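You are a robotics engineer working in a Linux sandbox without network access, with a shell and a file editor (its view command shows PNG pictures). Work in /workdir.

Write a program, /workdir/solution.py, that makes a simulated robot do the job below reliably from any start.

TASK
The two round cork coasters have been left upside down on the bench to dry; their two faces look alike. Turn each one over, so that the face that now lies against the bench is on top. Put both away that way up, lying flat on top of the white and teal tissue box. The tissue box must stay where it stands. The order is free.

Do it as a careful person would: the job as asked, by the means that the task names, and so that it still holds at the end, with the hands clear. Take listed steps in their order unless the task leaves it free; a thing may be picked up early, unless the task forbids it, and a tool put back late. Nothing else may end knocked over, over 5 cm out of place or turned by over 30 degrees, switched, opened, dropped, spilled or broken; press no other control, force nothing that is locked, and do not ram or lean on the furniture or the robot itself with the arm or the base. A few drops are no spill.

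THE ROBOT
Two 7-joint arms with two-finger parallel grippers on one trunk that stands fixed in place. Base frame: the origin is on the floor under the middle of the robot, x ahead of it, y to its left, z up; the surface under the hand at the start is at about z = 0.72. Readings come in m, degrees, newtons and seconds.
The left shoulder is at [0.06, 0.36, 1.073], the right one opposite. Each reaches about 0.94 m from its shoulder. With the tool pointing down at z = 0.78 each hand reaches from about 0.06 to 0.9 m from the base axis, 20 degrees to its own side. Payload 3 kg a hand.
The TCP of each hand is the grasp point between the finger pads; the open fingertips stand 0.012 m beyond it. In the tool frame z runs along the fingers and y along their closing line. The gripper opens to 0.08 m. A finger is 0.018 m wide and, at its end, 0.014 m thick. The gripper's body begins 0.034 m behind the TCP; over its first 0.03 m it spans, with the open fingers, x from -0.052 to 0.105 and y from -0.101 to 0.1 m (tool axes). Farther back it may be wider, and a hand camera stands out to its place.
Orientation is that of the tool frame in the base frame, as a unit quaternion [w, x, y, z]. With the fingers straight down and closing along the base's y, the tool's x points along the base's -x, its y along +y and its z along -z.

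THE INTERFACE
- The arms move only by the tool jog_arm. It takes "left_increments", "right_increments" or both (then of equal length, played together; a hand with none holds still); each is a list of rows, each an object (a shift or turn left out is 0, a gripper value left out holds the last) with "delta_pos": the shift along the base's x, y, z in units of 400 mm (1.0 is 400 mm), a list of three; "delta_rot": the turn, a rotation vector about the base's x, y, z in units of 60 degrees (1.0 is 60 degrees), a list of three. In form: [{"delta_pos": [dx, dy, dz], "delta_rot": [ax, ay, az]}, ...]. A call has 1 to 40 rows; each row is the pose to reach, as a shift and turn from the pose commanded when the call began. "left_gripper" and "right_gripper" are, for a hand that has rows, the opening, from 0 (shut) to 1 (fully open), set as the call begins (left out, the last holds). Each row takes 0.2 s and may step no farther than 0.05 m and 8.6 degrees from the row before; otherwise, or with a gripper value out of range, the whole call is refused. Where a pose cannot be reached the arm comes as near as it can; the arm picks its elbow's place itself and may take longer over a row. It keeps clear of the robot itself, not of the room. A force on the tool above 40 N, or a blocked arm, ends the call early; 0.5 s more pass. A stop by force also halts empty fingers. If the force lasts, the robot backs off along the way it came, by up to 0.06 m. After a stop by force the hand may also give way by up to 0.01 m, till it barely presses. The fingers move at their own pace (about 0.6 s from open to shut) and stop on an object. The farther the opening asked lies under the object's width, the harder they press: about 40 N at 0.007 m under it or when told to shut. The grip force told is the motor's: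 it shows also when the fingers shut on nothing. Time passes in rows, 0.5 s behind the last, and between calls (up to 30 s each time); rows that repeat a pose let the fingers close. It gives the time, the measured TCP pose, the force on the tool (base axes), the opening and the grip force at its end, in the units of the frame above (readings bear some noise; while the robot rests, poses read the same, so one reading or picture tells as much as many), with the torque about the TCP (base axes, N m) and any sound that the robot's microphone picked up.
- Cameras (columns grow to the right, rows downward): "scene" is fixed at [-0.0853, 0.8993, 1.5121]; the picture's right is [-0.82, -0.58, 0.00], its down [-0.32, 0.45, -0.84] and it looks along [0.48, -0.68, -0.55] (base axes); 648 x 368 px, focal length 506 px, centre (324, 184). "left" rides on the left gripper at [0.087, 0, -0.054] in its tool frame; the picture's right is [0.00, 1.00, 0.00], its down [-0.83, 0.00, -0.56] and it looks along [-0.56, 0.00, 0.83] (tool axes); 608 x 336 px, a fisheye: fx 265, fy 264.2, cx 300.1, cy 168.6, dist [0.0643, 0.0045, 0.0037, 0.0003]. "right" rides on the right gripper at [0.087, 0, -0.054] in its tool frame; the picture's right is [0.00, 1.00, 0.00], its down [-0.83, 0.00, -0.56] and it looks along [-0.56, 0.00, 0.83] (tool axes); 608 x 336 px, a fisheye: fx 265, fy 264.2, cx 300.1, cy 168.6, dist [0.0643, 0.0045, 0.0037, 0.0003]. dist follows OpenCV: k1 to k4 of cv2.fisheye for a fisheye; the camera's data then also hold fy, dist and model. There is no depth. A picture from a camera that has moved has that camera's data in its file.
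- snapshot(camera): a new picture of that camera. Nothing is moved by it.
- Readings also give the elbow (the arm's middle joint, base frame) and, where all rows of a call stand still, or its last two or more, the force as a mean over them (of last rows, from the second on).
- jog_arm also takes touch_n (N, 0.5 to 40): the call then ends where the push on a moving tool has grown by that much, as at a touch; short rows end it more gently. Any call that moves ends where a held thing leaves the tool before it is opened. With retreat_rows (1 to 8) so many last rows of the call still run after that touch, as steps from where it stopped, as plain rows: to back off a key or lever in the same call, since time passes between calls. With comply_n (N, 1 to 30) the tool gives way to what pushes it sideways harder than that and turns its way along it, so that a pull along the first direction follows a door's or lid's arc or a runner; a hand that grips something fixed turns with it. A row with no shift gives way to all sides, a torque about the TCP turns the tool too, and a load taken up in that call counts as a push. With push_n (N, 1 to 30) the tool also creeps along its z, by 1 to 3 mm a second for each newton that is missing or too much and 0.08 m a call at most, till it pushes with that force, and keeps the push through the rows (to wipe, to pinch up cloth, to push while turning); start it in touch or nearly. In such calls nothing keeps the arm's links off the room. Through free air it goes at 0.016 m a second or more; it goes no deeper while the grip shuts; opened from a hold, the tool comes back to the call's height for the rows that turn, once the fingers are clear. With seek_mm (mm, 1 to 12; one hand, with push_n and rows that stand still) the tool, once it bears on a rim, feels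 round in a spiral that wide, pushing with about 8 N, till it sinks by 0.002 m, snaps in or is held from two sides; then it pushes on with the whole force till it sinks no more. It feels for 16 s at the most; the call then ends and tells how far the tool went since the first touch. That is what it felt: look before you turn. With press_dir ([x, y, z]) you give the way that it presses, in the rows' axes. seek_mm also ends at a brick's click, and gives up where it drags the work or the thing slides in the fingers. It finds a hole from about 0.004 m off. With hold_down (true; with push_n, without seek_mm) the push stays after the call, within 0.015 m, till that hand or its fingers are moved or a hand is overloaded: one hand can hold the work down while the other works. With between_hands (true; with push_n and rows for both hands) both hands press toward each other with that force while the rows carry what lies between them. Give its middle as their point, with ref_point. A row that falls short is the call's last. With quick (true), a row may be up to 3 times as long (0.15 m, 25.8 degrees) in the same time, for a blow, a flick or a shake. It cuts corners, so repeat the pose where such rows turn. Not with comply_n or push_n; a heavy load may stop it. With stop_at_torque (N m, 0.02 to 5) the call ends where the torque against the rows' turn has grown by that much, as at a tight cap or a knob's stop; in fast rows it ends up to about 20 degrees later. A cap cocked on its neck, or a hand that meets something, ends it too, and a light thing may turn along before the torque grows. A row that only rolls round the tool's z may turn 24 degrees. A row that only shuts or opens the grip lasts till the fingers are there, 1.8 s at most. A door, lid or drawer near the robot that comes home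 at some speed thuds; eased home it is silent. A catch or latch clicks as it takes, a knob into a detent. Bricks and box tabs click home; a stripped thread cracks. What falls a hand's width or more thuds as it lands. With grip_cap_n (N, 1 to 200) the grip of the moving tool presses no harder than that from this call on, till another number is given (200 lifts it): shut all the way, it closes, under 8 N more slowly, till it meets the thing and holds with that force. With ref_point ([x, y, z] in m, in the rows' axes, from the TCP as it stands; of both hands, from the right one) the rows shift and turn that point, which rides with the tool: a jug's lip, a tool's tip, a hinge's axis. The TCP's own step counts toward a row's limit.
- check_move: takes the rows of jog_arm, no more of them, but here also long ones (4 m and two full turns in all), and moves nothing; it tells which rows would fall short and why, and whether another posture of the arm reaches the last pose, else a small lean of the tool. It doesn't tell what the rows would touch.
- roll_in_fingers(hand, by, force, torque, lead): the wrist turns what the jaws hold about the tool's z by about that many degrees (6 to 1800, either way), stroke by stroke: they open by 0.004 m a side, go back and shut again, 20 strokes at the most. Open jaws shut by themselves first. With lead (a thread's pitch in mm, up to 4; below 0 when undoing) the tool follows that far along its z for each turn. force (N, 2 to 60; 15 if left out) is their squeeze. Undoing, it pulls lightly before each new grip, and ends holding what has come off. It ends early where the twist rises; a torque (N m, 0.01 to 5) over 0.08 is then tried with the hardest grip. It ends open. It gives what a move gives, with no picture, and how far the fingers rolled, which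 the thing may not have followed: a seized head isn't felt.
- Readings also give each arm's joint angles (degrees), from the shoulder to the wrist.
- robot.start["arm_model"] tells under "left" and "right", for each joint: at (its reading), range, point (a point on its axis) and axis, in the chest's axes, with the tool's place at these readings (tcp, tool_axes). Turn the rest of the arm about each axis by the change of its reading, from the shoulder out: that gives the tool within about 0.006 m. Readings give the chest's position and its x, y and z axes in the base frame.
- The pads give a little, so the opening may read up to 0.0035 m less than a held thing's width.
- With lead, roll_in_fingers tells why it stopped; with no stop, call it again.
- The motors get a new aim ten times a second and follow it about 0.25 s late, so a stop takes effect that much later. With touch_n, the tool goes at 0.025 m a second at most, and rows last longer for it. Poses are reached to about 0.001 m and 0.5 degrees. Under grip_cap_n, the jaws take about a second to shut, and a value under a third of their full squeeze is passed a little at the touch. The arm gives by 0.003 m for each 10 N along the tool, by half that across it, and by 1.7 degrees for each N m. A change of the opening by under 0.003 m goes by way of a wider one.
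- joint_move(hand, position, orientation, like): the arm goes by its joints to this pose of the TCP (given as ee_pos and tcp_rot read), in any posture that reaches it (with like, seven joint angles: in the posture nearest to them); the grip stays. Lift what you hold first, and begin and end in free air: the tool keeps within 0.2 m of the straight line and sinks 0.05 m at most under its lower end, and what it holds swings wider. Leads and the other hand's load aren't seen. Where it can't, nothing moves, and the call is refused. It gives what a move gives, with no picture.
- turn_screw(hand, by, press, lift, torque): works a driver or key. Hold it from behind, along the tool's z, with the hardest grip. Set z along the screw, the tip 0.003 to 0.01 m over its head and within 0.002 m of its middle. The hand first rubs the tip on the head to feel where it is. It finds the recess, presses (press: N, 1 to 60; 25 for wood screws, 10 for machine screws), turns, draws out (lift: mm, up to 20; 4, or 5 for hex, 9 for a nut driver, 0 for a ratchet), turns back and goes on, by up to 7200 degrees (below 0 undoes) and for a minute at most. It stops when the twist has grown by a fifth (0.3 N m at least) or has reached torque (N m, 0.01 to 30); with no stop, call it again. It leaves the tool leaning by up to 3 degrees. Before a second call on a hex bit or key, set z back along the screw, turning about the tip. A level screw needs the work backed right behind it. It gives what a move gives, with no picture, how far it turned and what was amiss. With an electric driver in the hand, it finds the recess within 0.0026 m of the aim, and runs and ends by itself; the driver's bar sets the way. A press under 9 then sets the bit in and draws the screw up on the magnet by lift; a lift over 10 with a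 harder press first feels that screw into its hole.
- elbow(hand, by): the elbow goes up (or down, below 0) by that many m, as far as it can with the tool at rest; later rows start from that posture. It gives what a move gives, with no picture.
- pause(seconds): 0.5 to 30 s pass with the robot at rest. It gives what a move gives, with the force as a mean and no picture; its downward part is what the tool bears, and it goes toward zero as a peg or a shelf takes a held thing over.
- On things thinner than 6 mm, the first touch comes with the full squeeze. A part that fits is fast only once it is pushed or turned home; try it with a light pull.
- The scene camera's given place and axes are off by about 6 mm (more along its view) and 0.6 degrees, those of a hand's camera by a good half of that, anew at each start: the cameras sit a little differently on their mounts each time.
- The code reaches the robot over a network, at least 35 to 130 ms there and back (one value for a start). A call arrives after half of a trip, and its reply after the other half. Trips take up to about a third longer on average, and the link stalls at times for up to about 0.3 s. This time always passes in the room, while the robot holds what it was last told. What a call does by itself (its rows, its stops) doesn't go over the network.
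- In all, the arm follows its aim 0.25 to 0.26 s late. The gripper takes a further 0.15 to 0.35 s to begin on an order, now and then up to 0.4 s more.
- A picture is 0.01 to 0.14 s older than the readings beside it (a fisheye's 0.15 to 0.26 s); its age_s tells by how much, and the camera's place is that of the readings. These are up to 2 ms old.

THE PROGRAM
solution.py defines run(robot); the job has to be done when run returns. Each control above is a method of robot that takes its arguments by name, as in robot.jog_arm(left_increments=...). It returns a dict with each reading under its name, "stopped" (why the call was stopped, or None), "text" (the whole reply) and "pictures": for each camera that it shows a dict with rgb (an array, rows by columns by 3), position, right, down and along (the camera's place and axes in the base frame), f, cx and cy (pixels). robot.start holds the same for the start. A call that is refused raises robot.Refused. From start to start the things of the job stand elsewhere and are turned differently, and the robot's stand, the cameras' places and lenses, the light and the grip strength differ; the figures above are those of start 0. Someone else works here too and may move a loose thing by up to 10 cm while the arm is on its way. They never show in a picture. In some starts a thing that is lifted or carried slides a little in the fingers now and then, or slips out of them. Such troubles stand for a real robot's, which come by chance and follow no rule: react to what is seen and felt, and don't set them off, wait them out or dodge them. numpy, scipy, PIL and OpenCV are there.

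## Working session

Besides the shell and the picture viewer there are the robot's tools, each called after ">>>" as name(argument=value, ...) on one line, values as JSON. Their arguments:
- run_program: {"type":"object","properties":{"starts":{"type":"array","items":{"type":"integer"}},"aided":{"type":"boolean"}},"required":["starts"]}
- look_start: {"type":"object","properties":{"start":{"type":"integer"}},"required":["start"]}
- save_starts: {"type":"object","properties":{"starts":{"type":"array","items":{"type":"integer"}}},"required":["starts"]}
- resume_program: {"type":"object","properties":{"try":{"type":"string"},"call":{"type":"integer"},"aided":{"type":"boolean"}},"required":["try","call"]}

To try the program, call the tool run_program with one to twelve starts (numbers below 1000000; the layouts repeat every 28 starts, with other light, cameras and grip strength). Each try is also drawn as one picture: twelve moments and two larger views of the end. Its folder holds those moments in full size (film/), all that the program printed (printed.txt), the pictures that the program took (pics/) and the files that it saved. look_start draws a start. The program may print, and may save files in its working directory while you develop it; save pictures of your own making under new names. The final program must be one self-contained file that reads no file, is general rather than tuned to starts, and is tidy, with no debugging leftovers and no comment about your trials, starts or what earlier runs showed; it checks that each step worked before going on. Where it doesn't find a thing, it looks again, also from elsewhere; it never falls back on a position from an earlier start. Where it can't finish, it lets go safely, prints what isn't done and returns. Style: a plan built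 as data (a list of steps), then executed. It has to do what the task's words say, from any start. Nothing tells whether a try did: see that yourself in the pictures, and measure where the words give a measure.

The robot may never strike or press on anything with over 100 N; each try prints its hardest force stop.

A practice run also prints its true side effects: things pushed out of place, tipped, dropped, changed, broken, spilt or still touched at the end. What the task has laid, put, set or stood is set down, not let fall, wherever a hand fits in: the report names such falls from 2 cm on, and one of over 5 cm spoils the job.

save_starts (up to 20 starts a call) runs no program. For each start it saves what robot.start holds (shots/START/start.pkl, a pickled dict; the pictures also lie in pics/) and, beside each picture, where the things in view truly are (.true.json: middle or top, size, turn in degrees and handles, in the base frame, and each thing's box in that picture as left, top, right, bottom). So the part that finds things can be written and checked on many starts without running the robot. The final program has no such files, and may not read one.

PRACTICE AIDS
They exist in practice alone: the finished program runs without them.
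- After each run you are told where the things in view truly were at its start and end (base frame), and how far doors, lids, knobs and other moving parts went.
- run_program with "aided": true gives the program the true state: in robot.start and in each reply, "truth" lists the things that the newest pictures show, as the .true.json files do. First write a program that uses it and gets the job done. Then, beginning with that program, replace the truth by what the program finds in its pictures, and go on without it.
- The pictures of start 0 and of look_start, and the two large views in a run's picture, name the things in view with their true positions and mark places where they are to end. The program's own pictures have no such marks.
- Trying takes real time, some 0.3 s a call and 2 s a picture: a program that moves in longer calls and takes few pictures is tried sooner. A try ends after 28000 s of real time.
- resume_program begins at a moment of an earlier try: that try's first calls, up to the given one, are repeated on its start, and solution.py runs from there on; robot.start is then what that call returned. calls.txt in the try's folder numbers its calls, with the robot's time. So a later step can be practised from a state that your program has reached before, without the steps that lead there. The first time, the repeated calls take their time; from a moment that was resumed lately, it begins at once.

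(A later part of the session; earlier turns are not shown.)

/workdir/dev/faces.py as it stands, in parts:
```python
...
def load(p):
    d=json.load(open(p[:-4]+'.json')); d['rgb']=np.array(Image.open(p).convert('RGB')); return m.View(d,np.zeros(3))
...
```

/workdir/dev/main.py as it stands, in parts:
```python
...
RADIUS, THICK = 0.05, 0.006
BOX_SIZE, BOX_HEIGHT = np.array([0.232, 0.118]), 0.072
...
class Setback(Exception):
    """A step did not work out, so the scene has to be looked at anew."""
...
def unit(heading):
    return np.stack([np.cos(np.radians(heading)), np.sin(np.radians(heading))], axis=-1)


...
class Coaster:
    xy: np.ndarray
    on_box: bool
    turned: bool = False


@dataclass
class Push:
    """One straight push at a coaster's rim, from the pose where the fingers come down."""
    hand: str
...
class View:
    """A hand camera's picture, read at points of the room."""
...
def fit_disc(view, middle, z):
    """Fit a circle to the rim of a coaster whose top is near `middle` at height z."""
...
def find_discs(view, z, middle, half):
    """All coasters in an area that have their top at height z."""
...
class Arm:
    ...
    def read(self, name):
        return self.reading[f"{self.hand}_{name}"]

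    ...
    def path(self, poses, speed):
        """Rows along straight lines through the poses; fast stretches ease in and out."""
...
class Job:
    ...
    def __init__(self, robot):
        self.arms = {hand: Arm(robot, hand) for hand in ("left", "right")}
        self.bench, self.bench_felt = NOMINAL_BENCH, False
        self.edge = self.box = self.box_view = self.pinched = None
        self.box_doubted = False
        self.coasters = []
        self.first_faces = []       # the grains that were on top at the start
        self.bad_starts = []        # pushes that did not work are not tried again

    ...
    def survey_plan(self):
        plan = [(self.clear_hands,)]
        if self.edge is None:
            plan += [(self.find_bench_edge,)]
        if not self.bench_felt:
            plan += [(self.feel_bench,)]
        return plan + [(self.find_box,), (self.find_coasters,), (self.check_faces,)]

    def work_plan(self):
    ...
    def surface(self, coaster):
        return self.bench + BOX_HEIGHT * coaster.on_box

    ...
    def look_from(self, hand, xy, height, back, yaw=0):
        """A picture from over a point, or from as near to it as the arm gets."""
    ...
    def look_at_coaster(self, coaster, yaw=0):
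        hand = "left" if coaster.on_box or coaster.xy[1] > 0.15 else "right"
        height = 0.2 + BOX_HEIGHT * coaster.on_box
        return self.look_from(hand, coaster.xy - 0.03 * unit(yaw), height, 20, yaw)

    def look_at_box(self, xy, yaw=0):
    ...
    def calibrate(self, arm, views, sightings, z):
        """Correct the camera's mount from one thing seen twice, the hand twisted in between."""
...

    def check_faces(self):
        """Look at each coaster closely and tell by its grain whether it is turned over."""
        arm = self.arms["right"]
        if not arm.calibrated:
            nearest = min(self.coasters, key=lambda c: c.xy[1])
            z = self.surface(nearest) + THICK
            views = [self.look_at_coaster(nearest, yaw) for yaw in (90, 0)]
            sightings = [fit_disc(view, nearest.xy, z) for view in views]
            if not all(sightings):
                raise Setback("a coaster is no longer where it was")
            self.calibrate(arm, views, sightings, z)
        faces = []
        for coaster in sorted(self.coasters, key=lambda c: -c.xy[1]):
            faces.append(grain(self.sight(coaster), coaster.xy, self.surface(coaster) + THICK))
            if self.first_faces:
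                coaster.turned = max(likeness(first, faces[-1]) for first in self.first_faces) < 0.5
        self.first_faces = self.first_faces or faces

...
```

```bash
cd /workdir; grep -B12 -m1 SETBACK runs/027_start65/log.txt | cut -c1-230; echo; python dev/sm.py '027_start81' | cut -c1-330; echo; grep -B8 "no coaster in" runs/027_start81/log.txt | cut -c1-250; for s in 62 58; do echo "=== $s"; awk '/test drop/{f=1} f' runs/027_start$s/log.txt | grep -E "PUSH|!!" | cut -c1-130; done
```

```text
[ 73  173.0] STEP sight [Coaster(xy=array([0.518 , 0.2652]), on_box=True, turned=True)]
[ 74  179.2]    jog left 28 [0.5523, 0.2657, 0.9122] w 0.0801 F [0.5, -0.2, 0.3] q [-24, 18, 36, 121, -8, 64, 16] 
[ 75  179.2]    find_discs ['[0.5199 0.267 ] sc 1.001 sh 0.96 err [1.9 0. ]'] cpu 0.1
[ 75  179.2]   truth [([0.687, -0.009, 0.723], 180), ([0.518, 0.267, 0.795], 0)]
[ 75  179.2] STEP slide [Coaster(xy=array([0.5199, 0.267 ]), on_box=True, turned=True), array([0.6059, 0.3898]), 0.003]
[ 75  179.2]   PUSH left 0.6 [0.5199 0.267 ] -> [0.6059 0.3898] [-125.013    0.       0.   ]
[ 76  185.0]    jog left 25 [0.4841, 0.2165, 0.8373] w 0.0482 F [0.0, 0.1, 0.3] q [-37, 18, 50, 146, -32, 26, -84] 
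[ 77  185.0]    confirm [0.5197 0.2667] sc 1.005 sh 0.69 err [ 1.7 -0.3] vs [0.5199 0.267 ]
[ 78  188.2]    jog left 13 [0.4844, 0.2163, 0.8039] w 0.0482 F [-0.1, -0.9, 0.6] q [-30, 23, 41, 144, -41, 23, -77] 
[ 79  189.4]    jog left 3 [0.4843, 0.2156, 0.8068] w 0.0482 F [0.3, 0.5, 0.2] q [-30, 23, 42, 144, -40, 24, -77] 
[ 80  189.4]    confirm [0.5195 0.2666] sc 1.009 sh 0.66 err [ 1.5 -0.4] vs [0.5199 0.267 ]
[ 81  192.5]    jog left 34 [0.5121, 0.2556, 0.8093] w 0.0482 F [-0.9, -0.5, -0.1] q [-34, 24, 41, 141, -39, 25, -84] !!["stopped in row 12 (left hand): the force on the tool changed by as much as was asked; the commanded pose now
[ 81  192.5] SETBACK Setback("the left arm was stopped (stopped in row 12 (left hand): the force on the tool changed by as much as was asked; the commanded pose now lies on the row's line, as far along as the tool got)") [([0.687,

027_start81 tilts ['0', '0'] print [0.96, 0.95] like 0.18 0.94 held [(-4, -2, 31), (-2, 0, 34)] confirm 0.28 10.8 
     [124  300.3] turn_over: 'the left arm was stopped (stopped in row 11 (left hand): the held thing le before [([0.504, -0.075, 0.812], 161), ([0.533, 0.199, 0.795], 0)] after [([0.493, -0.076, 0.723], 180), ([0.533, 0.199, 0.795], 0)] 
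     [143  345.4] bring_over_ledge: 'a coaster has been moved') [([0.441, -0.15, 0.723], 180), ([0.533, 0.199,  before [([0.493, -0.076, 0.723], 180), ([0.533, 0.199, 0.795], 0)] after [([0.441, -0.15, 0.723], 180), ([0.533, 0.199, 0.795], 0)] 
     [180  433.6] lift: 'there is no coaster in the fingers') [([0.486, -0.151, 0.729], 177), ([0.5 before [([0.409, -0.151, 0.742], 160), ([0.533, 0.199, 0.795], 0)] after [([0.486, -0.151, 0.729], 177), ([0.533, 0.199, 0.795], 0)] 
     [217  525.1] turn_over: 'the left arm was stopped (stopped in row 2 (left hand): the held thing lef before [([0.488, -0.151, 0.818], 160), ([0.533, 0.199, 0.795], 0)] after [([0.482, -0.213, 0.723], 0), ([0.533, 0.199, 0.795], 0)] 
     [264  642.9] lay_on_box: 'test drop') [([0.503, 0.029, 0.723], 180), ([0.533, 0.199, 0.795], 0)] before [([0.49, -0.19, 0.817], 20), ([0.533, 0.199, 0.795], 0)] after [([0.503, 0.029, 0.723], 180), ([0.533, 0.199, 0.795], 0)] 
     [326  809.7] lay_on_box: 'the left arm was stopped (stopped in row 27 (left hand): the held thing le before [([0.487, -0.069, 0.818], 20), ([0.533, 0.199, 0.795], 0)] after [([0.45, 0.007, 0.723], 0), ([0.533, 0.199, 0.795], 0)]

[175  422.7]    jog left 10 [0.332, -0.151, 0.7541] w 0.08 F [-0.5, -0.5, 0.6] q [56, 49, 23, 115, -106, 81, -113] 
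[176  422.7]    confirm [ 0.3938 -0.151 ] sc 0.959 sh 0.96 err [-4.2  0. ] vs [ 0.3989 -0.1511]
[177  426.3]    jog left 14 [0.3772, -0.1516, 0.7535] w 0.08 F [0.4, -0.4, -0.6] q [52, 49, 22, 113, -109, 78, -115] 
[178  426.3]    confirm [ 0.3943 -0.1513] sc 0.952 sh 0.81 err [-3.7 -0.3] vs [ 0.3989 -0.1511]
[179  428.6]    jog left 5 [0.3771, -0.1517, 0.7536] w 0.0054 F [-0.2, -0.5, -0.2] q [52, 49, 22, 113, -109, 78, -115] 
[179  428.6]   truth [([0.409, -0.151, 0.742], 160), ([0.533, 0.199, 0.795], 0)]
[179  428.6] STEP lift [Coaster(xy=array([ 0.3989, -0.1511]), on_box=False, turned=np.False_)]
[180  433.6]    jog left 22 [0.4565, -0.1509, 0.8282] w 0.0001 F [-0.1, -0.8, -0.3] q [46, 41, 19, 113, -110, 70, -122] 
[180  433.6] SETBACK Setback('there is no coaster in the fingers') [([0.486, -0.151, 0.729], 177), ([0.533, 0.199, 0.795], 0)]
=== 62
[102  222.3]   PUSH right 0.6 [0.6362 0.0421] -> [ 0.539 -0.01 ] [28.1715  0.      0.    ]
[113  251.3]   PUSH right 0.6 [ 0.5392 -0.0091] -> [ 0.446  -0.0091] [0. 0. 0.]
[147  340.8]   PUSH left 0.6 [0.6022 0.3663] -> [0.5479 0.508 ] [-69.0216   0.       0.    ]
[157  365.7]   PUSH left 0 [0.5997 0.2897] -> [0.497  0.2504] [-69.0585  -8.578   22.4147]
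[159  374.0]    jog left 17 [0.6697, 0.3127, 0.7815] w 0.0 F [0.3, -1.0, 2.7] q [-27, 53, 44, 98, -61, 70, -24] !!["stopped in row
[178  406.7]   PUSH left 0 [0.5996 0.2899] -> [0.7089 0.3015] [-83.9094  -2.5464  23.8645]
[184  427.1]    jog left 26 [0.625, 0.2879, 0.7362] w 0.0 F [-3.5, -1.4, -0.5] q [6, 41, 5, 111, -42, 42, -39] !!["stopped in row 
[203  459.1]   PUSH left 0 [0.6891 0.307 ] -> [ 0.54 -0.01] [-25.1871 -21.7182  10.2138]
[205  466.5]    jog left 17 [0.7241, 0.3723, 0.8055] w 0.0001 F [-0.4, 0.2, 1.6] q [-1, 53, 3, 74, -12, 75, -18] !!["stopped in ro
[224  497.4]   PUSH left 0 [0.6893 0.3069] -> [0.6704 0.2836] [-39.0112 -18.6485  15.1073]
[226  504.6]    jog left 17 [0.7384, 0.3615, 0.815] w 0.0 F [-1.1, -0.7, 3.1] q [2, 54, 2, 72, -16, 75, -28] !!["stopped in row 7 
[245  535.8]   PUSH left 0 [0.6892 0.3067] -> [0.5596 0.2128] [-54.0652 -14.0847  19.4324]
[247  543.8]    jog left 17 [0.7515, 0.3476, 0.8267] w 0.0 F [1.3, -1.1, 2.3] q [4, 53, 2, 72, -20, 72, -39] !!["stopped in row 5 
[266  575.1]   PUSH left 0 [0.6889 0.3068] -> [0.7078 0.3301] [-39.0529 -18.6376  15.1209]
[270  587.9]    jog left 12 [0.6456, 0.2466, 0.7447] w 0.0001 F [-1.8, -0.9, 3.2] q [8, 48, 6, 94, -18, 61, -14] !!["stopped in ro
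=== 58
[ 84  200.0]   PUSH left 0 [0.6586 0.2342] -> [0.5583 0.1095] [-38.8123 -18.7009  15.0425]
[ 88  209.4]    jog left 12 [0.7089, 0.289, 0.765] w 0.0001 F [-2.1, 0.6, 4.3] q [5, 54, 5, 79, -18, 68, -19] !!["stopped in row 4
[106  250.7]   PUSH left 0 [0.6585 0.2343] -> [0.5292 0.1401] [-53.9311 -14.1302  19.3994]
[108  258.4]    jog left 17 [0.7208, 0.2745, 0.7868] w 0.0 F [-0.7, -0.5, 1.6] q [6, 53, 7, 79, -23, 68, -30] !!["stopped in row 1
[126  298.6]   PUSH left 0 [0.6586 0.234 ] -> [0.6027 0.2123] [-68.7562  -8.6961  22.3691]
[128  307.4]    jog left 17 [0.7294, 0.2573, 0.7812] w 0.0 F [-0.3, -0.6, 2.5] q [8, 53, 7, 80, -29, 64, -39] !!["stopped in row 1
[146  346.3]   PUSH left 0 [0.6584 0.2344] -> [0.6285 0.2312] [-83.8739  -2.5612  23.8629]
[150  358.2]    jog left 12 [0.7327, 0.2381, 0.753] w 0.0 F [-1.4, 0.1, 1.8] q [10, 55, 7, 82, -34, 56, -47] !!["stopped in row 8 
[168  401.1]   PUSH left 0 [0.6588 0.2343] -> [0.6868 0.2451] [-68.8374  -8.6644  22.3814]
[177  423.5]   PUSH left 0 [0.6854 0.2475] -> [0.5562 0.1531] [-53.8374 -14.1619  19.3763]
[179  430.5]    jog left 17 [0.7473, 0.2876, 0.8008] w 0.0 F [-0.2, 0.3, 0.2] q [7, 56, 5, 70, -22, 73, -33] !!["stopped in row 10
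[197  473.4]   PUSH left 0 [0.6855 0.2486] -> [0.5853 0.1238] [-38.7699 -18.712   15.0286]
[199  480.7]    jog left 17 [0.7345, 0.3037, 0.7914] w 0.0 F [-1.1, -0.4, 0.7] q [5, 56, 4, 71, -16, 74, -23] !!["stopped in row 1
[217  523.2]   PUSH left 0 [0.6854 0.2472] -> [0.6294 0.2256] [-68.8828  -8.6467  22.3883]
[219  531.3]    jog left 17 [0.7566, 0.2701, 0.7961] w 0.0 F [-1.4, 0.2, 0.9] q [8, 56, 6, 72, -27, 68, -43] !!["stopped in row 11
```

```bash
cd /workdir; cat dev/main.py dev/tail.py > solution.py; tail -1 runs/019_start103/calls.txt;  tail -1 runs/020_start113/calls.txt
```

```text
144 345.6 s joint_move
144 357.7 s joint_move
```

>>> resume_program(try="020_start123", call=142, aided=true)

```text
start 123: the program ran to its end; ended at 494 s after 49 calls; force stops 0; side effects: none; picture: runs/028_start123/film.png
truly, at the start (base frame, m): coaster middle [0.637, -0.009, 0.723], turned -90.0 degrees; tissue box middle [0.518, 0.188, 0.756], turned -97.0 degrees; coaster middle [0.632, -0.13, 0.723], turned -90.0 degrees; room key middle [0.815, -0.25, 0.721], turned -90.0 degrees; coiled ivory cable small plug middle [0.893, -0.035, 0.732], turned -177.0 degrees
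truly, at the end (base frame, m): coaster middle [0.513, 0.134, 0.795], turned 180.0 degrees; tissue box middle [0.518, 0.188, 0.756], turned -97.0 degrees; coaster middle [0.526, 0.244, 0.795], turned 171.0 degrees; left white pillow middle [0.926, 0.561, 0.792]; room key middle [0.815, -0.25, 0.721], turned -90.0 degrees
truly, parts that move: left bench drawer slides from 0 (shut) to 360 (open) mm: 0 at the start, 0 to 0 on the way, 0 at the end; right bench drawer slides from 0 (shut) to 360 (open) mm: 0 at the start, 0 to 0 on the way, 0 at the end
Setback: the left arm was stopped (out of reach).
Setback: the left arm was stopped (out of reach).
Setback: the left arm was stopped (out of reach).
Setback: the left arm was stopped (out of reach).
Setback: the left arm was stopped (out of reach).
Setback: the left arm was stopped (out of reach).
Setback: the left arm was stopped (out of reach).
Setback: the left arm was stopped (out of reach).
Not done: the scene could not be surveyed.
time 493.7 calls 49
```

>>> resume_program(try="019_start103", call=144, aided=true)

```text
start 103: the program ran to its end; ended at 700 s after 155 calls; force stops 0; side effects: none; picture: runs/029_start103/film.png
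truly, at the start (base frame, m): coaster middle [0.637, -0.009, 0.723], turned -90.0 degrees; tissue box middle [0.549, 0.397, 0.756], turned 129.0 degrees; coaster middle [0.632, -0.13, 0.723], turned -90.0 degrees; room key middle [0.815, -0.25, 0.721], turned -90.0 degrees; left bench drawer middle [0.644, 0.198, 0.593], slid to 0.0 (shut 0.0, open 0.36); coiled ivory cable small plug middle [0.893, -0.035, 0.732], turned -177.0 degrees; left white pillow middle [0.926, 0.561, 0.792]; right bench drawer middle [0.644, -0.399, 0.593], slid to 0.0 (shut 0.0, open 0.36)
truly, at the end (base frame, m): coaster middle [0.584, 0.352, 0.795], turned 24.0 degrees; tissue box middle [0.549, 0.397, 0.756], turned 129.0 degrees; coaster middle [0.512, 0.439, 0.795], turned 38.0 degrees; room key middle [0.815, -0.25, 0.721], turned -90.0 degrees; left white pillow middle [0.926, 0.561, 0.792]
truly, parts that move: left bench drawer slides from 0 (shut) to 360 (open) mm: 0 at the start, 0 to 0 on the way, 0 at the end; right bench drawer slides from 0 (shut) to 360 (open) mm: 0 at the start, 0 to 0 on the way, 0 at the end
Setback: the tissue box is not where it was.
Both coasters lie turned over on the tissue box.
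time 700.1 calls 155
```

```bash
cd /workdir/dev; python - <<'E'
s=open('main.py').read()
def rep(a,b):
    global s
    assert s.count(a)==1,a
    s=s.replace(a,b)
rep('''    turned: bool = False

''','''    turned: bool = False

    def nearer_hand(self):
        return "left" if self.on_box or self.xy[1] > 0.15 else "right"

''')
rep('''        hand = "left" if coaster.on_box or coaster.xy[1] > 0.15 else "right"
        height = 0.2 + BOX_HEIGHT * coaster.on_box
        return self.look_from(hand, coaster.xy - 0.03 * unit(yaw), height, 20, yaw)
''','''        height = 0.2 + BOX_HEIGHT * coaster.on_box
        return self.look_from(coaster.nearer_hand(), coaster.xy - 0.03 * unit(yaw), height, 20, yaw)
''')
rep('''        arm = self.arms["right"]
        if not arm.calibrated:
            nearest = min(self.coasters, key=lambda c: c.xy[1])
            z = self.surface(nearest) + THICK
            views = [self.look_at_coaster(nearest, yaw) for yaw in (90, 0)]
            sightings = [fit_disc(view, nearest.xy, z) for view in views]
            if not all(sightings):
                raise Setback("a coaster is no longer where it was")
            self.calibrate(arm, views, sightings, z)
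        faces = []
''','''        faces = []
''')
rep('''    def check_faces(self):
''','''    def calibrate_right_camera(self):
        arm = self.arms["right"]
        in_reach = [c for c in self.coasters if c.nearer_hand() == "right"]
        if arm.calibrated or not in_reach:
            return
        nearest, z = min(in_reach, key=lambda c: c.xy[1]), self.bench + THICK
        views = [self.look_at_coaster(nearest, yaw) for yaw in (90, 0)]
        sightings = [fit_disc(view, nearest.xy, z) for view in views]
        if not all(sightings):
            raise Setback("a coaster is no longer where it was")
        self.calibrate(arm, views, sightings, z)

    def check_faces(self):
''')
rep('''        return plan + [(self.find_box,), (self.find_coasters,), (self.check_faces,)]
''','''        return plan + [(self.find_box,), (self.find_coasters,), (self.calibrate_right_camera,), (self.check_faces,)]
''')
open('main.py','w').write(s)
E
cat main.py tail.py > ../solution.py; awk 'length>115{print FILENAME":"FNR": "length}' main.py; cd ..; python dev/sm.py '029*' | cut -c1-300
```

```text
main.py:544: 116
029_start103 tilts ['180', '180'] print [0.11] like 0.18 0.98 held [(2, 0, 36), (2, 1, 36), (-1, -4, 37)] confirm 0.26 7.6 
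     [ 47  449.7] lay_on_box: 'the tissue box is not where it was') [([0.604, 0.326, 0.858], 160), ([0.51 before [([0.562, 0.396, 0.889], 160), ([0.512, 0.44, 0.795], 0)] after [([0.604, 0.326, 0.858], 160), ([0.512, 0.44, 0.795], 0)]
```

>>> resume_program(try="020_start123", call=142, aided=true)

```text
start 123: the program ran to its end; ended at 752 s after 164 calls; force stops 0; side effects: none; picture: runs/030_start123/film.png
truly, at the start (base frame, m): coaster middle [0.637, -0.009, 0.723], turned -90.0 degrees; tissue box middle [0.518, 0.188, 0.756], turned -97.0 degrees; coaster middle [0.632, -0.13, 0.723], turned -90.0 degrees; room key middle [0.815, -0.25, 0.721], turned -90.0 degrees; coiled ivory cable small plug middle [0.893, -0.035, 0.732], turned -177.0 degrees
truly, at the end (base frame, m): coaster middle [0.514, 0.133, 0.795], turned -14.0 degrees; tissue box middle [0.518, 0.188, 0.756], turned -97.0 degrees; coaster middle [0.527, 0.244, 0.795], turned -9.0 degrees; room key middle [0.815, -0.25, 0.721], turned -90.0 degrees; left white pillow middle [0.926, 0.561, 0.792]
truly, parts that move: left bench drawer slides from 0 (shut) to 360 (open) mm: 0 at the start, 0 to 0 on the way, 0 at the end; right bench drawer slides from 0 (shut) to 360 (open) mm: 0 at the start, 0 to 0 on the way, 0 at the end
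Setback: the tissue box is not where it was.
Both coasters lie turned over on the tissue box.
time 751.7 calls 164
```

```bash
cd /workdir/dev; python - <<'E'
s=open('main.py').read()
a='''        return plan + [(self.find_box,), (self.find_coasters,), (self.calibrate_right_camera,), (self.check_faces,)]
'''
b='''        return plan + [(self.find_box,), (self.find_coasters,), (self.calibrate_right_camera,),
                       (self.check_faces,)]
'''
assert s.count(a)==1
open('main.py','w').write(s.replace(a,b))
E
cd ..; cp dev/main.py solution.py; cp solution.py dev/v2.py; python -c "import solution"; md5sum solution.py; grep -nE "open\(|truth|pickle|import |print\(" solution.py; diff dev/v1.py solution.py
```

```text
ee336e7e42955d782db525c942b0f090  solution.py
10:from dataclasses import dataclass
11:from itertools import permutations, product
13:import cv2
14:import numpy as np
15:from scipy.optimize import least_squares
16:from scipy.spatial.transform import Rotation
374:def same_print(first, second, box):
779:        if not self.box_doubted and same_print(self.box_view, view, self.box) < 0.3:
992:            print(f"Setback: {reason}.")
996:        print(f"The hands could not be parked: {reason}.")
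997:    print(f"Not done: {undone}." if undone else "Both coasters lie turned over on the tissue box.")
182a183,185
>     def nearer_hand(self):
>         return "left" if self.on_box or self.xy[1] > 0.15 else "right"
> 
541c544,545
<         return plan + [(self.find_box,), (self.find_coasters,), (self.check_faces,)]
---
>         return plan + [(self.find_box,), (self.find_coasters,), (self.calibrate_right_camera,),
>                        (self.check_faces,)]
649d652
<         hand = "left" if coaster.on_box or coaster.xy[1] > 0.15 else "right"
651c654
<         return self.look_from(hand, coaster.xy - 0.03 * unit(yaw), height, 20, yaw)
---
>         return self.look_from(coaster.nearer_hand(), coaster.xy - 0.03 * unit(yaw), height, 20, yaw)
732a736,747
>     def calibrate_right_camera(self):
>         arm = self.arms["right"]
>         in_reach = [c for c in self.coasters if c.nearer_hand() == "right"]
>         if arm.calibrated or not in_reach:
>             return
>         nearest, z = min(in_reach, key=lambda c: c.xy[1]), self.bench + THICK
>         views = [self.look_at_coaster(nearest, yaw) for yaw in (90, 0)]
>         sightings = [fit_disc(view, nearest.xy, z) for view in views]
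>         if not all(sightings):
>             raise Setback("a coaster is no longer where it was")
>         self.calibrate(arm, views, sightings, z)
> 
735,743d749
<         arm = self.arms["right"]
<         if not arm.calibrated:
<             nearest = min(self.coasters, key=lambda c: c.xy[1])
<             z = self.surface(nearest) + THICK
<             views = [self.look_at_coaster(nearest, yaw) for yaw in (90, 0)]
<             sightings = [fit_disc(view, nearest.xy, z) for view in views]
<             if not all(sightings):
<                 raise Setback("a coaster is no longer where it was")
<             self.calibrate(arm, views, sightings, z)
809c815,816
<         stops = [coaster.xy + length * unit(h) for length in (0.03, 0.06, 0.11) for h in range(0, 360, 15)]
---
>         steps = product((0.03, 0.06, 0.11, 0.16), self.box.yaw + np.arange(0, 360, 15))
>         stops = [coaster.xy + length * unit(heading) for length, heading in steps]
828c835
<         shut = [(0, 0.064, side, lean, 90) for lean in (0, 14, -14) for side in (90, -90)]
---
>         shut = [(0, 0.064, side, lean, 90) for lean in (0, 14, -14, 24, -24) for side in (90, -90)]
869,870c876
<         self.travel(arm, shifted(push.start, z=0.03), push.opening)
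<         self.confirm(arm, coaster)
---
>         self.travel(arm, shifted(push.start, z=self.safe_level() - push.start[2]), push.opening)
871a878,880
>         if not coaster.on_box:
>             arm.go(shifted(push.start, z=0.03), speed=0.025, touch=4)
>         self.confirm(arm, coaster)
```

>>> run_program(starts=[124,125,126,127,128,129,130,131,132,133,134,135])

```text
start 124: the program ran to its end; ended at 606 s after 253 calls; force stops 0; side effects: none; picture: runs/031_start124/film.png
truly, at the start (base frame, m): coaster middle [0.637, -0.009, 0.723], turned -90.0 degrees; tissue box middle [0.531, 0.266, 0.756], turned -70.0 degrees; coaster middle [0.632, -0.13, 0.723], turned -90.0 degrees; room key middle [0.815, -0.25, 0.721], turned -90.0 degrees; coiled ivory cable small plug middle [0.893, -0.035, 0.732], turned -177.0 degrees; coiled ivory cable middle [0.917, -0.018, 0.727]; coiled ivory cable wide plug middle [0.936, -0.027, 0.735], turned -162.0 degrees
truly, at the end (base frame, m): coaster middle [0.549, 0.214, 0.795], turned 163.0 degrees; tissue box middle [0.531, 0.266, 0.756], turned -70.0 degrees; coaster middle [0.512, 0.318, 0.795], turned -163.0 degrees; room key middle [0.815, -0.25, 0.721], turned -90.0 degrees
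truly, parts that move: left bench drawer slides from 0 (shut) to 360 (open) mm: 0 at the start, 0 to 0 on the way, 0 at the end; right bench drawer slides from 0 (shut) to 360 (open) mm: 0 at the start, 0 to 0 on the way, 0 at the end
Setback: a coaster has been moved.
Setback: the left arm was stopped (stopped in row 22 (left hand): the held thing left the tool; the commanded pose is now the measured one).
Setback: the left arm was stopped (stopped in row 19 (left hand): the held thing left the tool; the commanded pose is now the measured one).
Both coasters lie turned over on the tissue box.

start 125: the program ran to its end; ended at 490 s after 201 calls; force stops 0; side effects: none; picture: runs/031_start125/film.png
truly, at the start (base frame, m): coaster middle [0.687, 0.041, 0.723], turned -90.0 degrees; tissue box middle [0.588, 0.247, 0.756], turned 104.0 degrees; coaster middle [0.682, -0.08, 0.723], turned -90.0 degrees; left bench drawer middle [0.694, 0.248, 0.593], slid to 0.0 (shut 0.0, open 0.36)
truly, at the end (base frame, m): coaster middle [0.6, 0.194, 0.795], turned 65.0 degrees; tissue box middle [0.588, 0.247, 0.756], turned 104.0 degrees; coaster middle [0.574, 0.302, 0.795], turned 117.0 degrees
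truly, parts that move: left bench drawer slides from 0 (shut) to 360 (open) mm: 0 at the start, 0 to 0 on the way, 0 at the end; right bench drawer slides from 0 (shut) to 360 (open) mm: 0 at the start, 0 to 0 on the way, 0 at the end
Setback: a coaster has been moved.
Setback: the left arm was stopped (stopped in row 22 (left hand): the held thing left the tool; the commanded pose is now the measured one).
Both coasters lie turned over on the tissue box.

start 126: the program ran to its end; ended at 551 s after 232 calls; force stops 0; side effects: none; picture: runs/031_start126/film.png
truly, at the start (base frame, m): coaster middle [0.637, -0.009, 0.723], turned -90.0 degrees; tissue box middle [0.562, 0.235, 0.756], turned 24.0 degrees; coaster middle [0.632, -0.13, 0.723], turned -90.0 degrees; room key middle [0.815, -0.25, 0.721], turned -90.0 degrees; left bench drawer middle [0.644, 0.198, 0.593], slid to 0.0 (shut 0.0, open 0.36); coiled ivory cable small plug middle [0.893, -0.035, 0.732], turned -177.0 degrees; right bench drawer middle [0.644, -0.399, 0.593], slid to 0.0 (shut 0.0, open 0.36); coiled ivory cable middle [0.917, -0.018, 0.727]; coiled ivory cable wide plug middle [0.936, -0.027, 0.735], turned -162.0 degrees
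truly, at the end (base frame, m): coaster middle [0.511, 0.213, 0.795], turned 77.0 degrees; tissue box middle [0.562, 0.235, 0.756], turned 24.0 degrees; coaster middle [0.614, 0.257, 0.795], turned 48.0 degrees; room key middle [0.815, -0.25, 0.721], turned -90.0 degrees; left white pillow middle [0.926, 0.561, 0.792]
truly, parts that move: left bench drawer slides from 0 (shut) to 360 (open) mm: 0 at the start, 0 to 0 on the way, 0 at the end; right bench drawer slides from 0 (shut) to 360 (open) mm: 0 at the start, 0 to 0 on the way, 0 at the end
Setback: the left arm was stopped (stopped in row 3 (left hand): the held thing left the tool; the commanded pose is now the measured one).
Setback: the left arm was stopped (stopped in row 21 (left hand): the held thing left the tool; the commanded pose is now the measured one).
Both coasters lie turned over on the tissue box.

start 127: the program ran to its end; ended at 438 s after 180 calls; force stops 0; side effects: none; picture: runs/031_start127/film.png
truly, at the start (base frame, m): coaster middle [0.637, -0.009, 0.723], turned -90.0 degrees; tissue box middle [0.587, 0.343, 0.756], turned -103.0 degrees; coaster middle [0.632, -0.13, 0.723], turned -90.0 degrees; room key middle [0.815, -0.25, 0.721], turned -90.0 degrees; left bench drawer middle [0.644, 0.198, 0.593], slid to 0.0 (shut 0.0, open 0.36); coiled ivory cable small plug middle [0.893, -0.034, 0.732], turned -177.0 degrees; right bench drawer middle [0.644, -0.399, 0.593], slid to 0.0 (shut 0.0, open 0.36)
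truly, at the end (base frame, m): coaster middle [0.576, 0.288, 0.795], turned 168.0 degrees; tissue box middle [0.587, 0.343, 0.756], turned -103.0 degrees; coaster middle [0.6, 0.397, 0.795], turned 114.0 degrees; room key middle [0.815, -0.25, 0.721], turned -90.0 degrees; left white pillow middle [0.925, 0.561, 0.792]
truly, parts that move: left bench drawer slides from 0 (shut) to 360 (open) mm: 0 at the start, 0 to 0 on the way, 0 at the end; right bench drawer slides from 0 (shut) to 360 (open) mm: 0 at the start, 0 to 0 on the way, 0 at the end
Setback: the left arm was stopped (stopped in row 13 (left hand): the held thing left the tool; the commanded pose is now the measured one).
Both coasters lie turned over on the tissue box.

start 128: the program ran to its end; ended at 356 s after 148 calls; force stops 0; side effects: none; picture: runs/031_start128/film.png
truly, at the start (base frame, m): coaster middle [0.637, -0.009, 0.723], turned -90.0 degrees; tissue box middle [0.561, 0.393, 0.756], turned -175.0 degrees; coaster middle [0.632, -0.13, 0.723], turned -90.0 degrees; room key middle [0.815, -0.25, 0.721], turned -90.0 degrees; coiled ivory cable small plug middle [0.893, -0.035, 0.732], turned -177.0 degrees; left bench drawer middle [0.644, 0.198, 0.593], slid to 0.0 (shut 0.0, open 0.36); coiled ivory cable middle [0.917, -0.018, 0.727]; coiled ivory cable wide plug middle [0.936, -0.027, 0.735], turned -162.0 degrees; front left coiled white cable wide plug middle [0.901, 0.05, 0.735], turned 25.0 degrees; clear organiser box middle [0.947, -0.02, 0.733], turned -90.0 degrees
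truly, at the end (base frame, m): coaster middle [0.503, 0.386, 0.795], turned -172.0 degrees; tissue box middle [0.561, 0.393, 0.756], turned -175.0 degrees; coaster middle [0.614, 0.397, 0.795], turned -173.0 degrees; room key middle [0.815, -0.25, 0.721], turned -90.0 degrees
truly, parts that move: left bench drawer slides from 0 (shut) to 360 (open) mm: 0 at the start, 0 to 0 on the way, 0 at the end; right bench drawer slides from 0 (shut) to 360 (open) mm: 0 at the start, 0 to 0 on the way, 0 at the end
Both coasters lie turned over on the tissue box.

start 129: the program ran to its end; ended at 540 s after 227 calls; force stops 0; side effects: none; picture: runs/031_start129/film.png
truly, at the start (base frame, m): coaster middle [0.637, -0.009, 0.723], turned -90.0 degrees; tissue box middle [0.536, 0.266, 0.756], turned -168.0 degrees; coaster middle [0.632, -0.13, 0.723], turned -90.0 degrees; room key middle [0.815, -0.25, 0.721], turned -90.0 degrees; left bench drawer middle [0.644, 0.198, 0.593], slid to 0.0 (shut 0.0, open 0.36)
truly, at the end (base frame, m): coaster middle [0.482, 0.255, 0.795], turned 92.0 degrees; tissue box middle [0.536, 0.266, 0.756], turned -168.0 degrees; coaster middle [0.591, 0.278, 0.795], turned -171.0 degrees; room key middle [0.815, -0.25, 0.721], turned -90.0 degrees; left white pillow middle [0.926, 0.561, 0.792]
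truly, parts that move: left bench drawer slides from 0 (shut) to 360 (open) mm: 0 at the start, 0 to 0 on the way, 0 at the end; right bench drawer slides from 0 (shut) to 360 (open) mm: 0 at the start, 0 to 0 on the way, 0 at the end
Setback: the left arm was stopped (stopped in row 13 (left hand): the held thing left the tool; the commanded pose is now the measured one).
Setback: the left arm was stopped (stopped in row 22 (left hand): the held thing left the tool; the commanded pose is now the measured one).
Both coasters lie turned over on the tissue box.

start 130: the program ran to its end; ended at 360 s after 148 calls; force stops 0; side effects: none; picture: runs/031_start130/film.png
truly, at the start (base frame, m): coaster middle [0.687, -0.009, 0.723], turned -90.0 degrees; tissue box middle [0.591, 0.208, 0.756], turned 24.0 degrees; coaster middle [0.682, -0.13, 0.723], turned -90.0 degrees; room key middle [0.865, -0.25, 0.721], turned -90.0 degrees; right bench drawer middle [0.694, -0.399, 0.593], slid to 0.0 (shut 0.0, open 0.36)
truly, at the end (base frame, m): coaster middle [0.538, 0.185, 0.795], turned 114.0 degrees; tissue box middle [0.591, 0.208, 0.756], turned 24.0 degrees; coaster middle [0.642, 0.23, 0.795], turned 115.0 degrees
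truly, parts that move: right bench drawer slides from 0 (shut) to 360 (open) mm: 0 at the start, 0 to 0 on the way, 0 at the end; left bench drawer slides from 0 (shut) to 360 (open) mm: 0 at the start, 0 to 0 on the way, 0 at the end; organiser box lid turns from 0 (shut) to 200 (open) degrees: 188.4 at the start, 188.4 to 188.4 on the way, 188.4 at the end
Both coasters lie turned over on the tissue box.

start 131: the program ran to its end; ended at 354 s after 148 calls; force stops 0; side effects: none; picture: runs/031_start131/film.png
truly, at the start (base frame, m): coaster middle [0.637, -0.009, 0.723], turned -90.0 degrees; tissue box middle [0.549, 0.397, 0.756], turned 129.0 degrees; coaster middle [0.632, -0.13, 0.723], turned -90.0 degrees; room key middle [0.815, -0.25, 0.721], turned -90.0 degrees; coiled ivory cable small plug middle [0.893, -0.035, 0.732], turned -177.0 degrees; coiled ivory cable middle [0.917, -0.018, 0.727]; coiled ivory cable wide plug middle [0.936, -0.027, 0.735], turned -162.0 degrees; front left coiled white cable wide plug middle [0.901, 0.05, 0.735], turned 25.0 degrees; clear organiser box middle [0.947, -0.02, 0.733], turned -90.0 degrees; left bench drawer middle [0.644, 0.198, 0.593], slid to 0.0 (shut 0.0, open 0.36); front left coiled white cable middle [0.919, 0.045, 0.727]; back middle coiled white cable wide plug middle [0.965, -0.02, 0.734], turned 30.0 degrees; back middle coiled white cable middle [0.982, -0.023, 0.727]; right bench drawer middle [0.644, -0.399, 0.593], slid to 0.0 (shut 0.0, open 0.36); back middle coiled white cable small plug middle [0.986, 0.001, 0.735], turned 52.0 degrees; back left coiled white cable middle [0.982, 0.049, 0.727]
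truly, at the end (base frame, m): coaster middle [0.584, 0.354, 0.795], turned -150.0 degrees; tissue box middle [0.549, 0.397, 0.756], turned 129.0 degrees; coaster middle [0.515, 0.441, 0.795], turned -157.0 degrees; room key middle [0.815, -0.25, 0.721], turned -90.0 degrees; left white pillow middle [0.926, 0.561, 0.792]
truly, parts that move: left bench drawer slides from 0 (shut) to 360 (open) mm: 0 at the start, 0 to 0 on the way, 0 at the end; right bench drawer slides from 0 (shut) to 360 (open) mm: 0 at the start, 0 to 0 on the way, 0 at the end
Both coasters lie turned over on the tissue box.

start 132: the program ran to its end; ended at 404 s after 180 calls; force stops 0; side effects: none; picture: runs/031_start132/film.png
truly, at the start (base frame, m): coaster middle [0.687, 0.041, 0.723], turned -90.0 degrees; tissue box middle [0.632, 0.317, 0.756], turned 124.0 degrees; coaster middle [0.682, -0.08, 0.723], turned -90.0 degrees; room key middle [0.865, -0.2, 0.721], turned -90.0 degrees; coiled ivory cable small plug middle [0.943, 0.016, 0.732], turned -177.0 degrees; right bench drawer middle [0.694, -0.349, 0.593], slid to 0.0 (shut 0.0, open 0.36); coiled ivory cable middle [0.967, 0.032, 0.727]; coiled ivory cable wide plug middle [0.986, 0.023, 0.735], turned -162.0 degrees
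truly, at the end (base frame, m): coaster middle [0.664, 0.271, 0.795], turned 124.0 degrees; tissue box middle [0.632, 0.317, 0.756], turned 124.0 degrees; coaster middle [0.602, 0.364, 0.795], turned 126.0 degrees
truly, parts that move: right bench drawer slides from 0 (shut) to 360 (open) mm: 0 at the start, 0 to 0 on the way, 0 at the end; left bench drawer slides from 0 (shut) to 360 (open) mm: 0 at the start, 0 to 0 on the way, 0 at the end; organiser box lid turns from 0 (shut) to 200 (open) degrees: 188.4 at the start, 188.4 to 188.4 on the way, 188.4 at the end
Both coasters lie turned over on the tissue box.

start 133: the program ran to its end; ended at 389 s after 159 calls; force stops 0; side effects: none; picture: runs/031_start133/film.png
truly, at the start (base frame, m): coaster middle [0.687, -0.009, 0.723], turned -90.0 degrees; tissue box middle [0.607, 0.158, 0.756], turned -166.0 degrees; coaster middle [0.682, -0.13, 0.723], turned -90.0 degrees; left bench drawer middle [0.694, 0.198, 0.593], slid to 0.0 (shut 0.0, open 0.36); room key middle [0.865, -0.25, 0.721], turned -90.0 degrees; front left coiled white cable wide plug middle [0.951, 0.05, 0.735], turned 25.0 degrees; front left coiled white cable small plug middle [0.98, 0.066, 0.733], turned 40.0 degrees; front left coiled white cable middle [0.969, 0.045, 0.727]; right bench drawer middle [0.694, -0.399, 0.593], slid to 0.0 (shut 0.0, open 0.36)
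truly, at the end (base frame, m): coaster middle [0.552, 0.145, 0.795], turned 103.0 degrees; tissue box middle [0.607, 0.158, 0.756], turned -166.0 degrees; coaster middle [0.661, 0.172, 0.795], turned 102.0 degrees
truly, parts that move: left bench drawer slides from 0 (shut) to 360 (open) mm: 0 at the start, 0 to 0 on the way, 0 at the end; right bench drawer slides from 0 (shut) to 360 (open) mm: 0 at the start, 0 to 0 on the way, 0 at the end
Both coasters lie turned over on the tissue box.

start 134: the program ran to its end; ended at 385 s after 159 calls; force stops 0; side effects: none; picture: runs/031_start134/film.png
truly, at the start (base frame, m): coaster middle [0.637, 0.041, 0.723], turned -90.0 degrees; tissue box middle [0.544, 0.234, 0.756], turned 174.0 degrees; coaster middle [0.632, -0.08, 0.723], turned -90.0 degrees; room key middle [0.815, -0.2, 0.721], turned -90.0 degrees; left bench drawer middle [0.644, 0.248, 0.593], slid to 0.0 (shut 0.0, open 0.36)
truly, at the end (base frame, m): coaster middle [0.6, 0.23, 0.795], turned 175.0 degrees; tissue box middle [0.544, 0.234, 0.756], turned 174.0 degrees; coaster middle [0.488, 0.241, 0.795], turned 179.0 degrees
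truly, parts that move: left bench drawer slides from 0 (shut) to 360 (open) mm: 0 at the start, 0 to 0 on the way, 0 at the end; right bench drawer slides from 0 (shut) to 360 (open) mm: 0 at the start, 0 to 0 on the way, 0 at the end
Both coasters lie turned over on the tissue box.

start 135: the program ran to its end; ended at 440 s after 182 calls; force stops 0; side effects: none; picture: runs/031_start135/film.png
truly, at the start (base frame, m): coaster middle [0.587, -0.009, 0.723], turned -90.0 degrees; tissue box middle [0.443, 0.395, 0.756], turned 74.0 degrees; coaster middle [0.582, -0.13, 0.723], turned -90.0 degrees; room key middle [0.765, -0.25, 0.721], turned -90.0 degrees; coiled ivory cable small plug middle [0.843, -0.034, 0.732], turned -177.0 degrees; coiled ivory cable middle [0.867, -0.018, 0.727]; front left coiled white cable wide plug middle [0.851, 0.05, 0.735], turned 25.0 degrees; coiled ivory cable wide plug middle [0.886, -0.027, 0.735], turned -162.0 degrees; left white pillow middle [0.875, 0.561, 0.792]; front left coiled white cable middle [0.869, 0.045, 0.727]; clear organiser box middle [0.897, -0.02, 0.733], turned -90.0 degrees; back middle coiled white cable wide plug middle [0.915, -0.019, 0.734], turned 30.0 degrees
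truly, at the end (base frame, m): coaster middle [0.428, 0.343, 0.795], turned 164.0 degrees; tissue box middle [0.443, 0.395, 0.756], turned 74.0 degrees; coaster middle [0.459, 0.45, 0.795], turned 164.0 degrees; left white pillow middle [0.875, 0.561, 0.792]; room key middle [0.765, -0.25, 0.721], turned -90.0 degrees
truly, parts that move: right bench drawer slides from 0 (shut) to 360 (open) mm: 0 at the start, 0 to 0 on the way, 0 at the end; left bench drawer slides from 0 (shut) to 360 (open) mm: 0 at the start, 0 to 0 on the way, 0 at the end
Setback: the left arm was stopped (stopped in row 10 (left hand): the held thing left the tool; the commanded pose is now the measured one).
Both coasters lie turned over on the tissue box.
```

```bash
cd /workdir; python dev/faces.py '031_*' | cut -d' ' -f1-12; awk '{printf "%s:%s%s ", $1, int($2), substr($4,1,2)}' runs/031_start132/calls.txt
```

```text
031_start124 start-start 0.99 end-end 0.98 end vs start [[0.18, 0.17], [0.17, 0.17]]
031_start125 start-start 0.99 end-end 0.98 end vs start [[0.16, 0.16], [0.15, 0.15]]
031_start126 start-start 0.99 end-end 0.94 end vs start [[0.17, 0.17], [0.17, 0.17]]
031_start127 start-start 0.99 end-end 0.98 end vs start [[0.17, 0.17], [0.17, 0.17]]
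031_start128 start-start 0.99 end-end 0.97 end vs start [[0.14, 0.15], [0.14, 0.15]]
031_start129 start-start 0.99 end-end 0.93 end vs start [[0.15, 0.16], [0.16, 0.16]]
031_start130 start-start 0.99 end-end 0.96 end vs start [[0.17, 0.18], [0.17, 0.18]]
031_start131 start-start 0.99 end-end 0.95 end vs start [[0.17, 0.17], [0.16, 0.16]]
031_start132 start-start 0.99 end-end 0.96 end vs start [[0.19, 0.19], [0.18, 0.18]]
031_start133 start-start 0.98 end-end 0.99 end vs start [[0.17, 0.17], [0.17, 0.17]]
031_start134 start-start 0.99 end-end 0.95 end vs start [[0.16, 0.16], [0.16, 0.16]]
1:1jo 2:3jo 3:7jo 4:7sn 5:7sn 6:11jo 7:14jo 8:23jo 9:25jo 10:28jo 11:30jo 12:32jo 13:32sn 14:35jo 15:35sn 16:40jo 17:40sn 18:45jo 19:45sn 20:47jo 21:51jo 22:51sn 23:56jo 24:56sn 25:61jo 26:61sn 27:63jo 28:63sn 29:66jo 30:66sn 31:66sn 32:69jo 33:72jo 34:73sn 35:76jo 36:76sn 37:81jo 38:82jo 39:86jo 40:86sn 41:89jo 42:90sn 43:94jo 44:98jo 45:98sn 46:101jo 47:101sn 48:106jo 49:108jo 50:111jo 51:111sn 52:114jo 53:115jo 54:122jo 55:129jo 56:132jo 57:132sn 58:135jo 59:135sn 60:138jo 61:143jo 62:148jo 63:150jo 64:156jo 65:156sn 66:159jo 67:159sn 68:160jo 69:162jo 70:163jo 71:165jo 72:166jo 73:168jo 74:175jo 75:175sn 76:181jo 77:182jo 78:182sn 79:186jo 80:186sn 81:189jo 82:190jo 83:197jo 84:198jo 85:198sn 86:200jo 87:204jo 88:204sn 89:208jo 90:212jo 91:212sn 92:215jo 93:215sn 94:221jo 95:222jo 96:227jo 97:228sn 98:231jo 99:231sn 100:235jo 101:239jo 102:239sn 103:242jo 104:242sn 105:247jo 106:249jo 107:253jo 108:253sn 109:255jo 110:257jo 111:264jo 112:271jo 113:273jo 114:273sn 115:277jo 116:277sn 117:279jo 118:284jo 119:289jo 120:291jo 121:297jo 122:297sn 123:300jo 124:300sn 125:301jo 126:303jo 127:305jo 128:306jo 129:308jo 130:310jo 131:317jo 132:317sn 133:322jo 134:323sn 135:326jo 136:326sn 137:329jo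 138:330jo 139:337jo 140:337sn 141:340jo 142:340sn 143:343jo 144:343sn 145:345jo 146:346jo 147:350jo 148:350sn 149:352jo 150:353sn 151:356jo 152:356sn 153:357jo 154:359jo 155:363jo 156:363sn 157:365jo 158:365sn 159:369jo 160:369sn 161:370jo 162:372jo 163:375jo 164:375sn 165:378jo 166:378sn 167:381jo 168:381sn 169:383jo 170:385jo 171:388jo 172:388sn 173:391jo 174:393jo 175:393sn 176:396jo 177:396sn 178:400jo 179:400sn 180:404jo Traceback (most recent call last):
  File "/workdir/dev/faces.py", line 21, in <module>
    first=two(closeups([p for p in ps if 'right' in p][:6],0.726,0.9,0.94))
  File "/workdir/dev/faces.py", line 20, in two
    c=sorted(c,key=lambda t:t[0]); a=c[0]; b=next(t for t in c if m.distance(t[1],a[1])>0.08); return [a,b]
                                     ~^^^
IndexError: list index out of range
```

View /workdir/runs/031_start132/film.png

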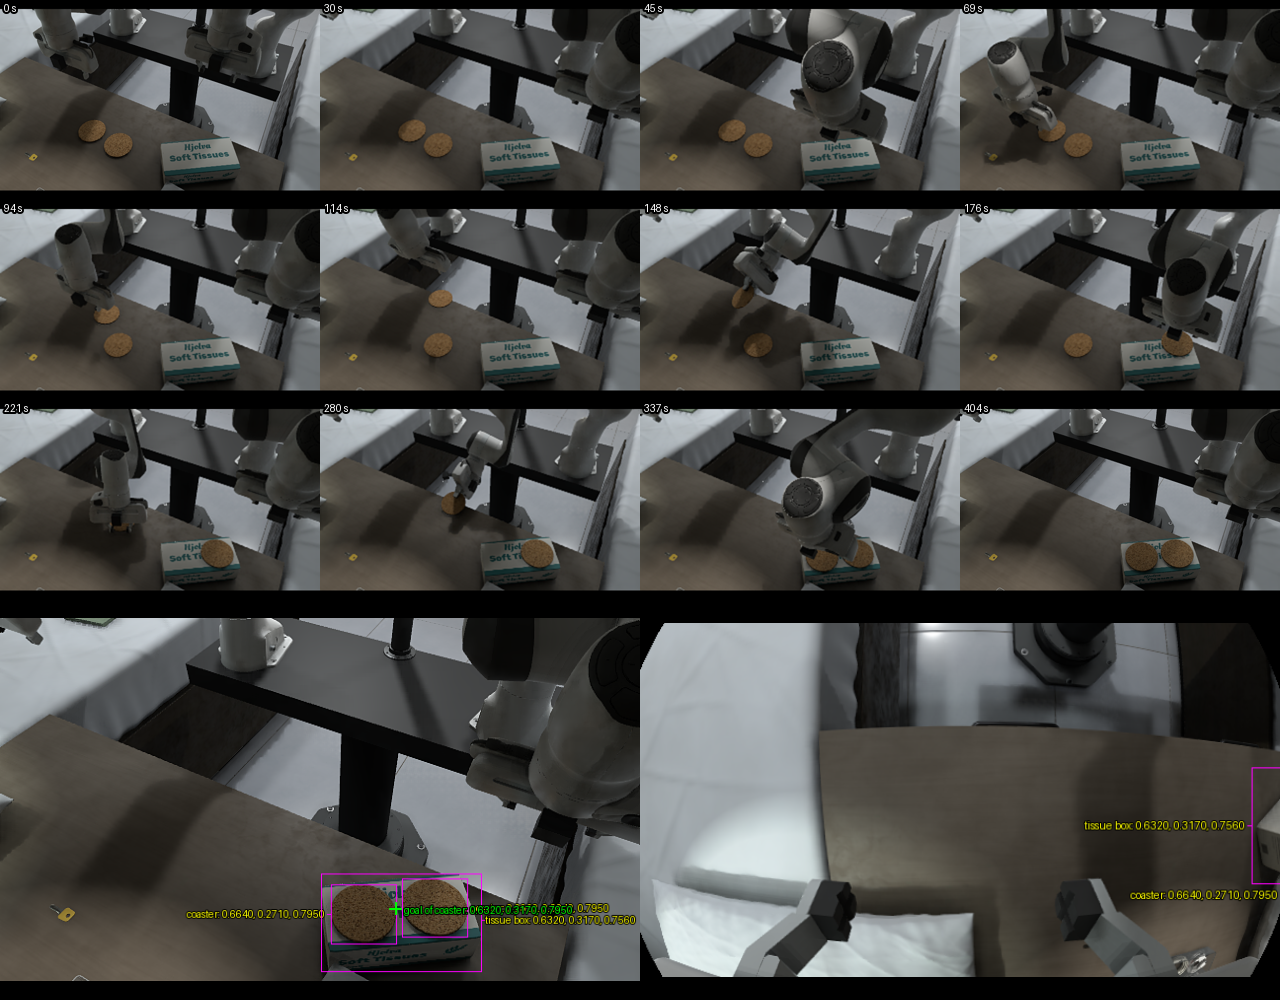

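```bash
cd /workdir; ls runs/031_start135/pics/*.png | head -22 | xargs -n1 basename | tr '\n' ' '; python - <<'E'
import sys,glob,json,numpy as np
sys.path.insert(0,'/workdir/dev')
import main as m
from PIL import Image
for p in [p for p in sorted(glob.glob('/workdir/runs/031_start135/pics/*right.png'))][1:9]:
    d=json.load(open(p[:-4]+'.json')); d['rgb']=np.array(Image.open(p).convert('RGB')); v=m.View(d,np.zeros(3))
    print(p[-13:],v.place.round(3),[(x.xy.round(3),round(x.scale,3),round(x.share,2)) for x in m.find_discs(v,0.726,v.place[:2]+(0.03,0),0.2)])
E
```

```text
000_left.png 000_right.png 000_scene.png 005_right.png 006_right.png 017_left.png 020_left.png 023_left.png 026_left.png 030_right.png 033_right.png 035_right.png 038_right.png 040_right.png 041_right.png 045_right.png 048_right.png 054_right.png 056_right.png 060_right.png 063_right.png 068_right.png 005_right.png [ 0.53  -0.149  1.08 ] [(array([ 0.589, -0.007]), np.float64(1.028), np.float64(1.0)), (array([ 0.584, -0.133]), np.float64(1.033), np.float64(1.0))]
006_right.png [ 0.53  -0.149  1.08 ] [(array([ 0.589, -0.007]), np.float64(1.027), np.float64(1.0)), (array([ 0.584, -0.134]), np.float64(1.036), np.float64(1.0))]
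030_right.png [ 0.551 -0.099  1.06 ] [(array([ 0.585, -0.009]), np.float64(1.032), np.float64(1.0)), (array([ 0.58 , -0.135]), np.float64(1.035), np.float64(1.0))]
033_right.png [ 0.58  -0.164  0.92 ] [(array([ 0.586, -0.129]), np.float64(1.066), np.float64(1.0)), (array([0.592, 0.002]), np.float64(1.055), np.float64(0.93))]
035_right.png [ 0.55  -0.135  0.92 ] [(array([ 0.588, -0.002]), np.float64(1.052), np.float64(1.0)), (array([ 0.582, -0.133]), np.float64(1.065), np.float64(1.0))]
038_right.png [ 0.555 -0.009  0.92 ] [(array([ 0.587, -0.012]), np.float64(1.066), np.float64(1.0)), (array([ 0.582, -0.143]), np.float64(1.061), np.float64(1.0))]
040_right.png [ 0.55  -0.135  0.92 ] [(array([ 0.587, -0.002]), np.float64(1.052), np.float64(1.0)), (array([ 0.582, -0.133]), np.float64(1.065), np.float64(1.0))]
041_right.png [ 0.55  -0.135  0.92 ] [(array([ 0.582, -0.133]), np.float64(1.065), np.float64(1.0)), (array([ 0.588, -0.002]), np.float64(1.051), np.float64(0.99))]
```

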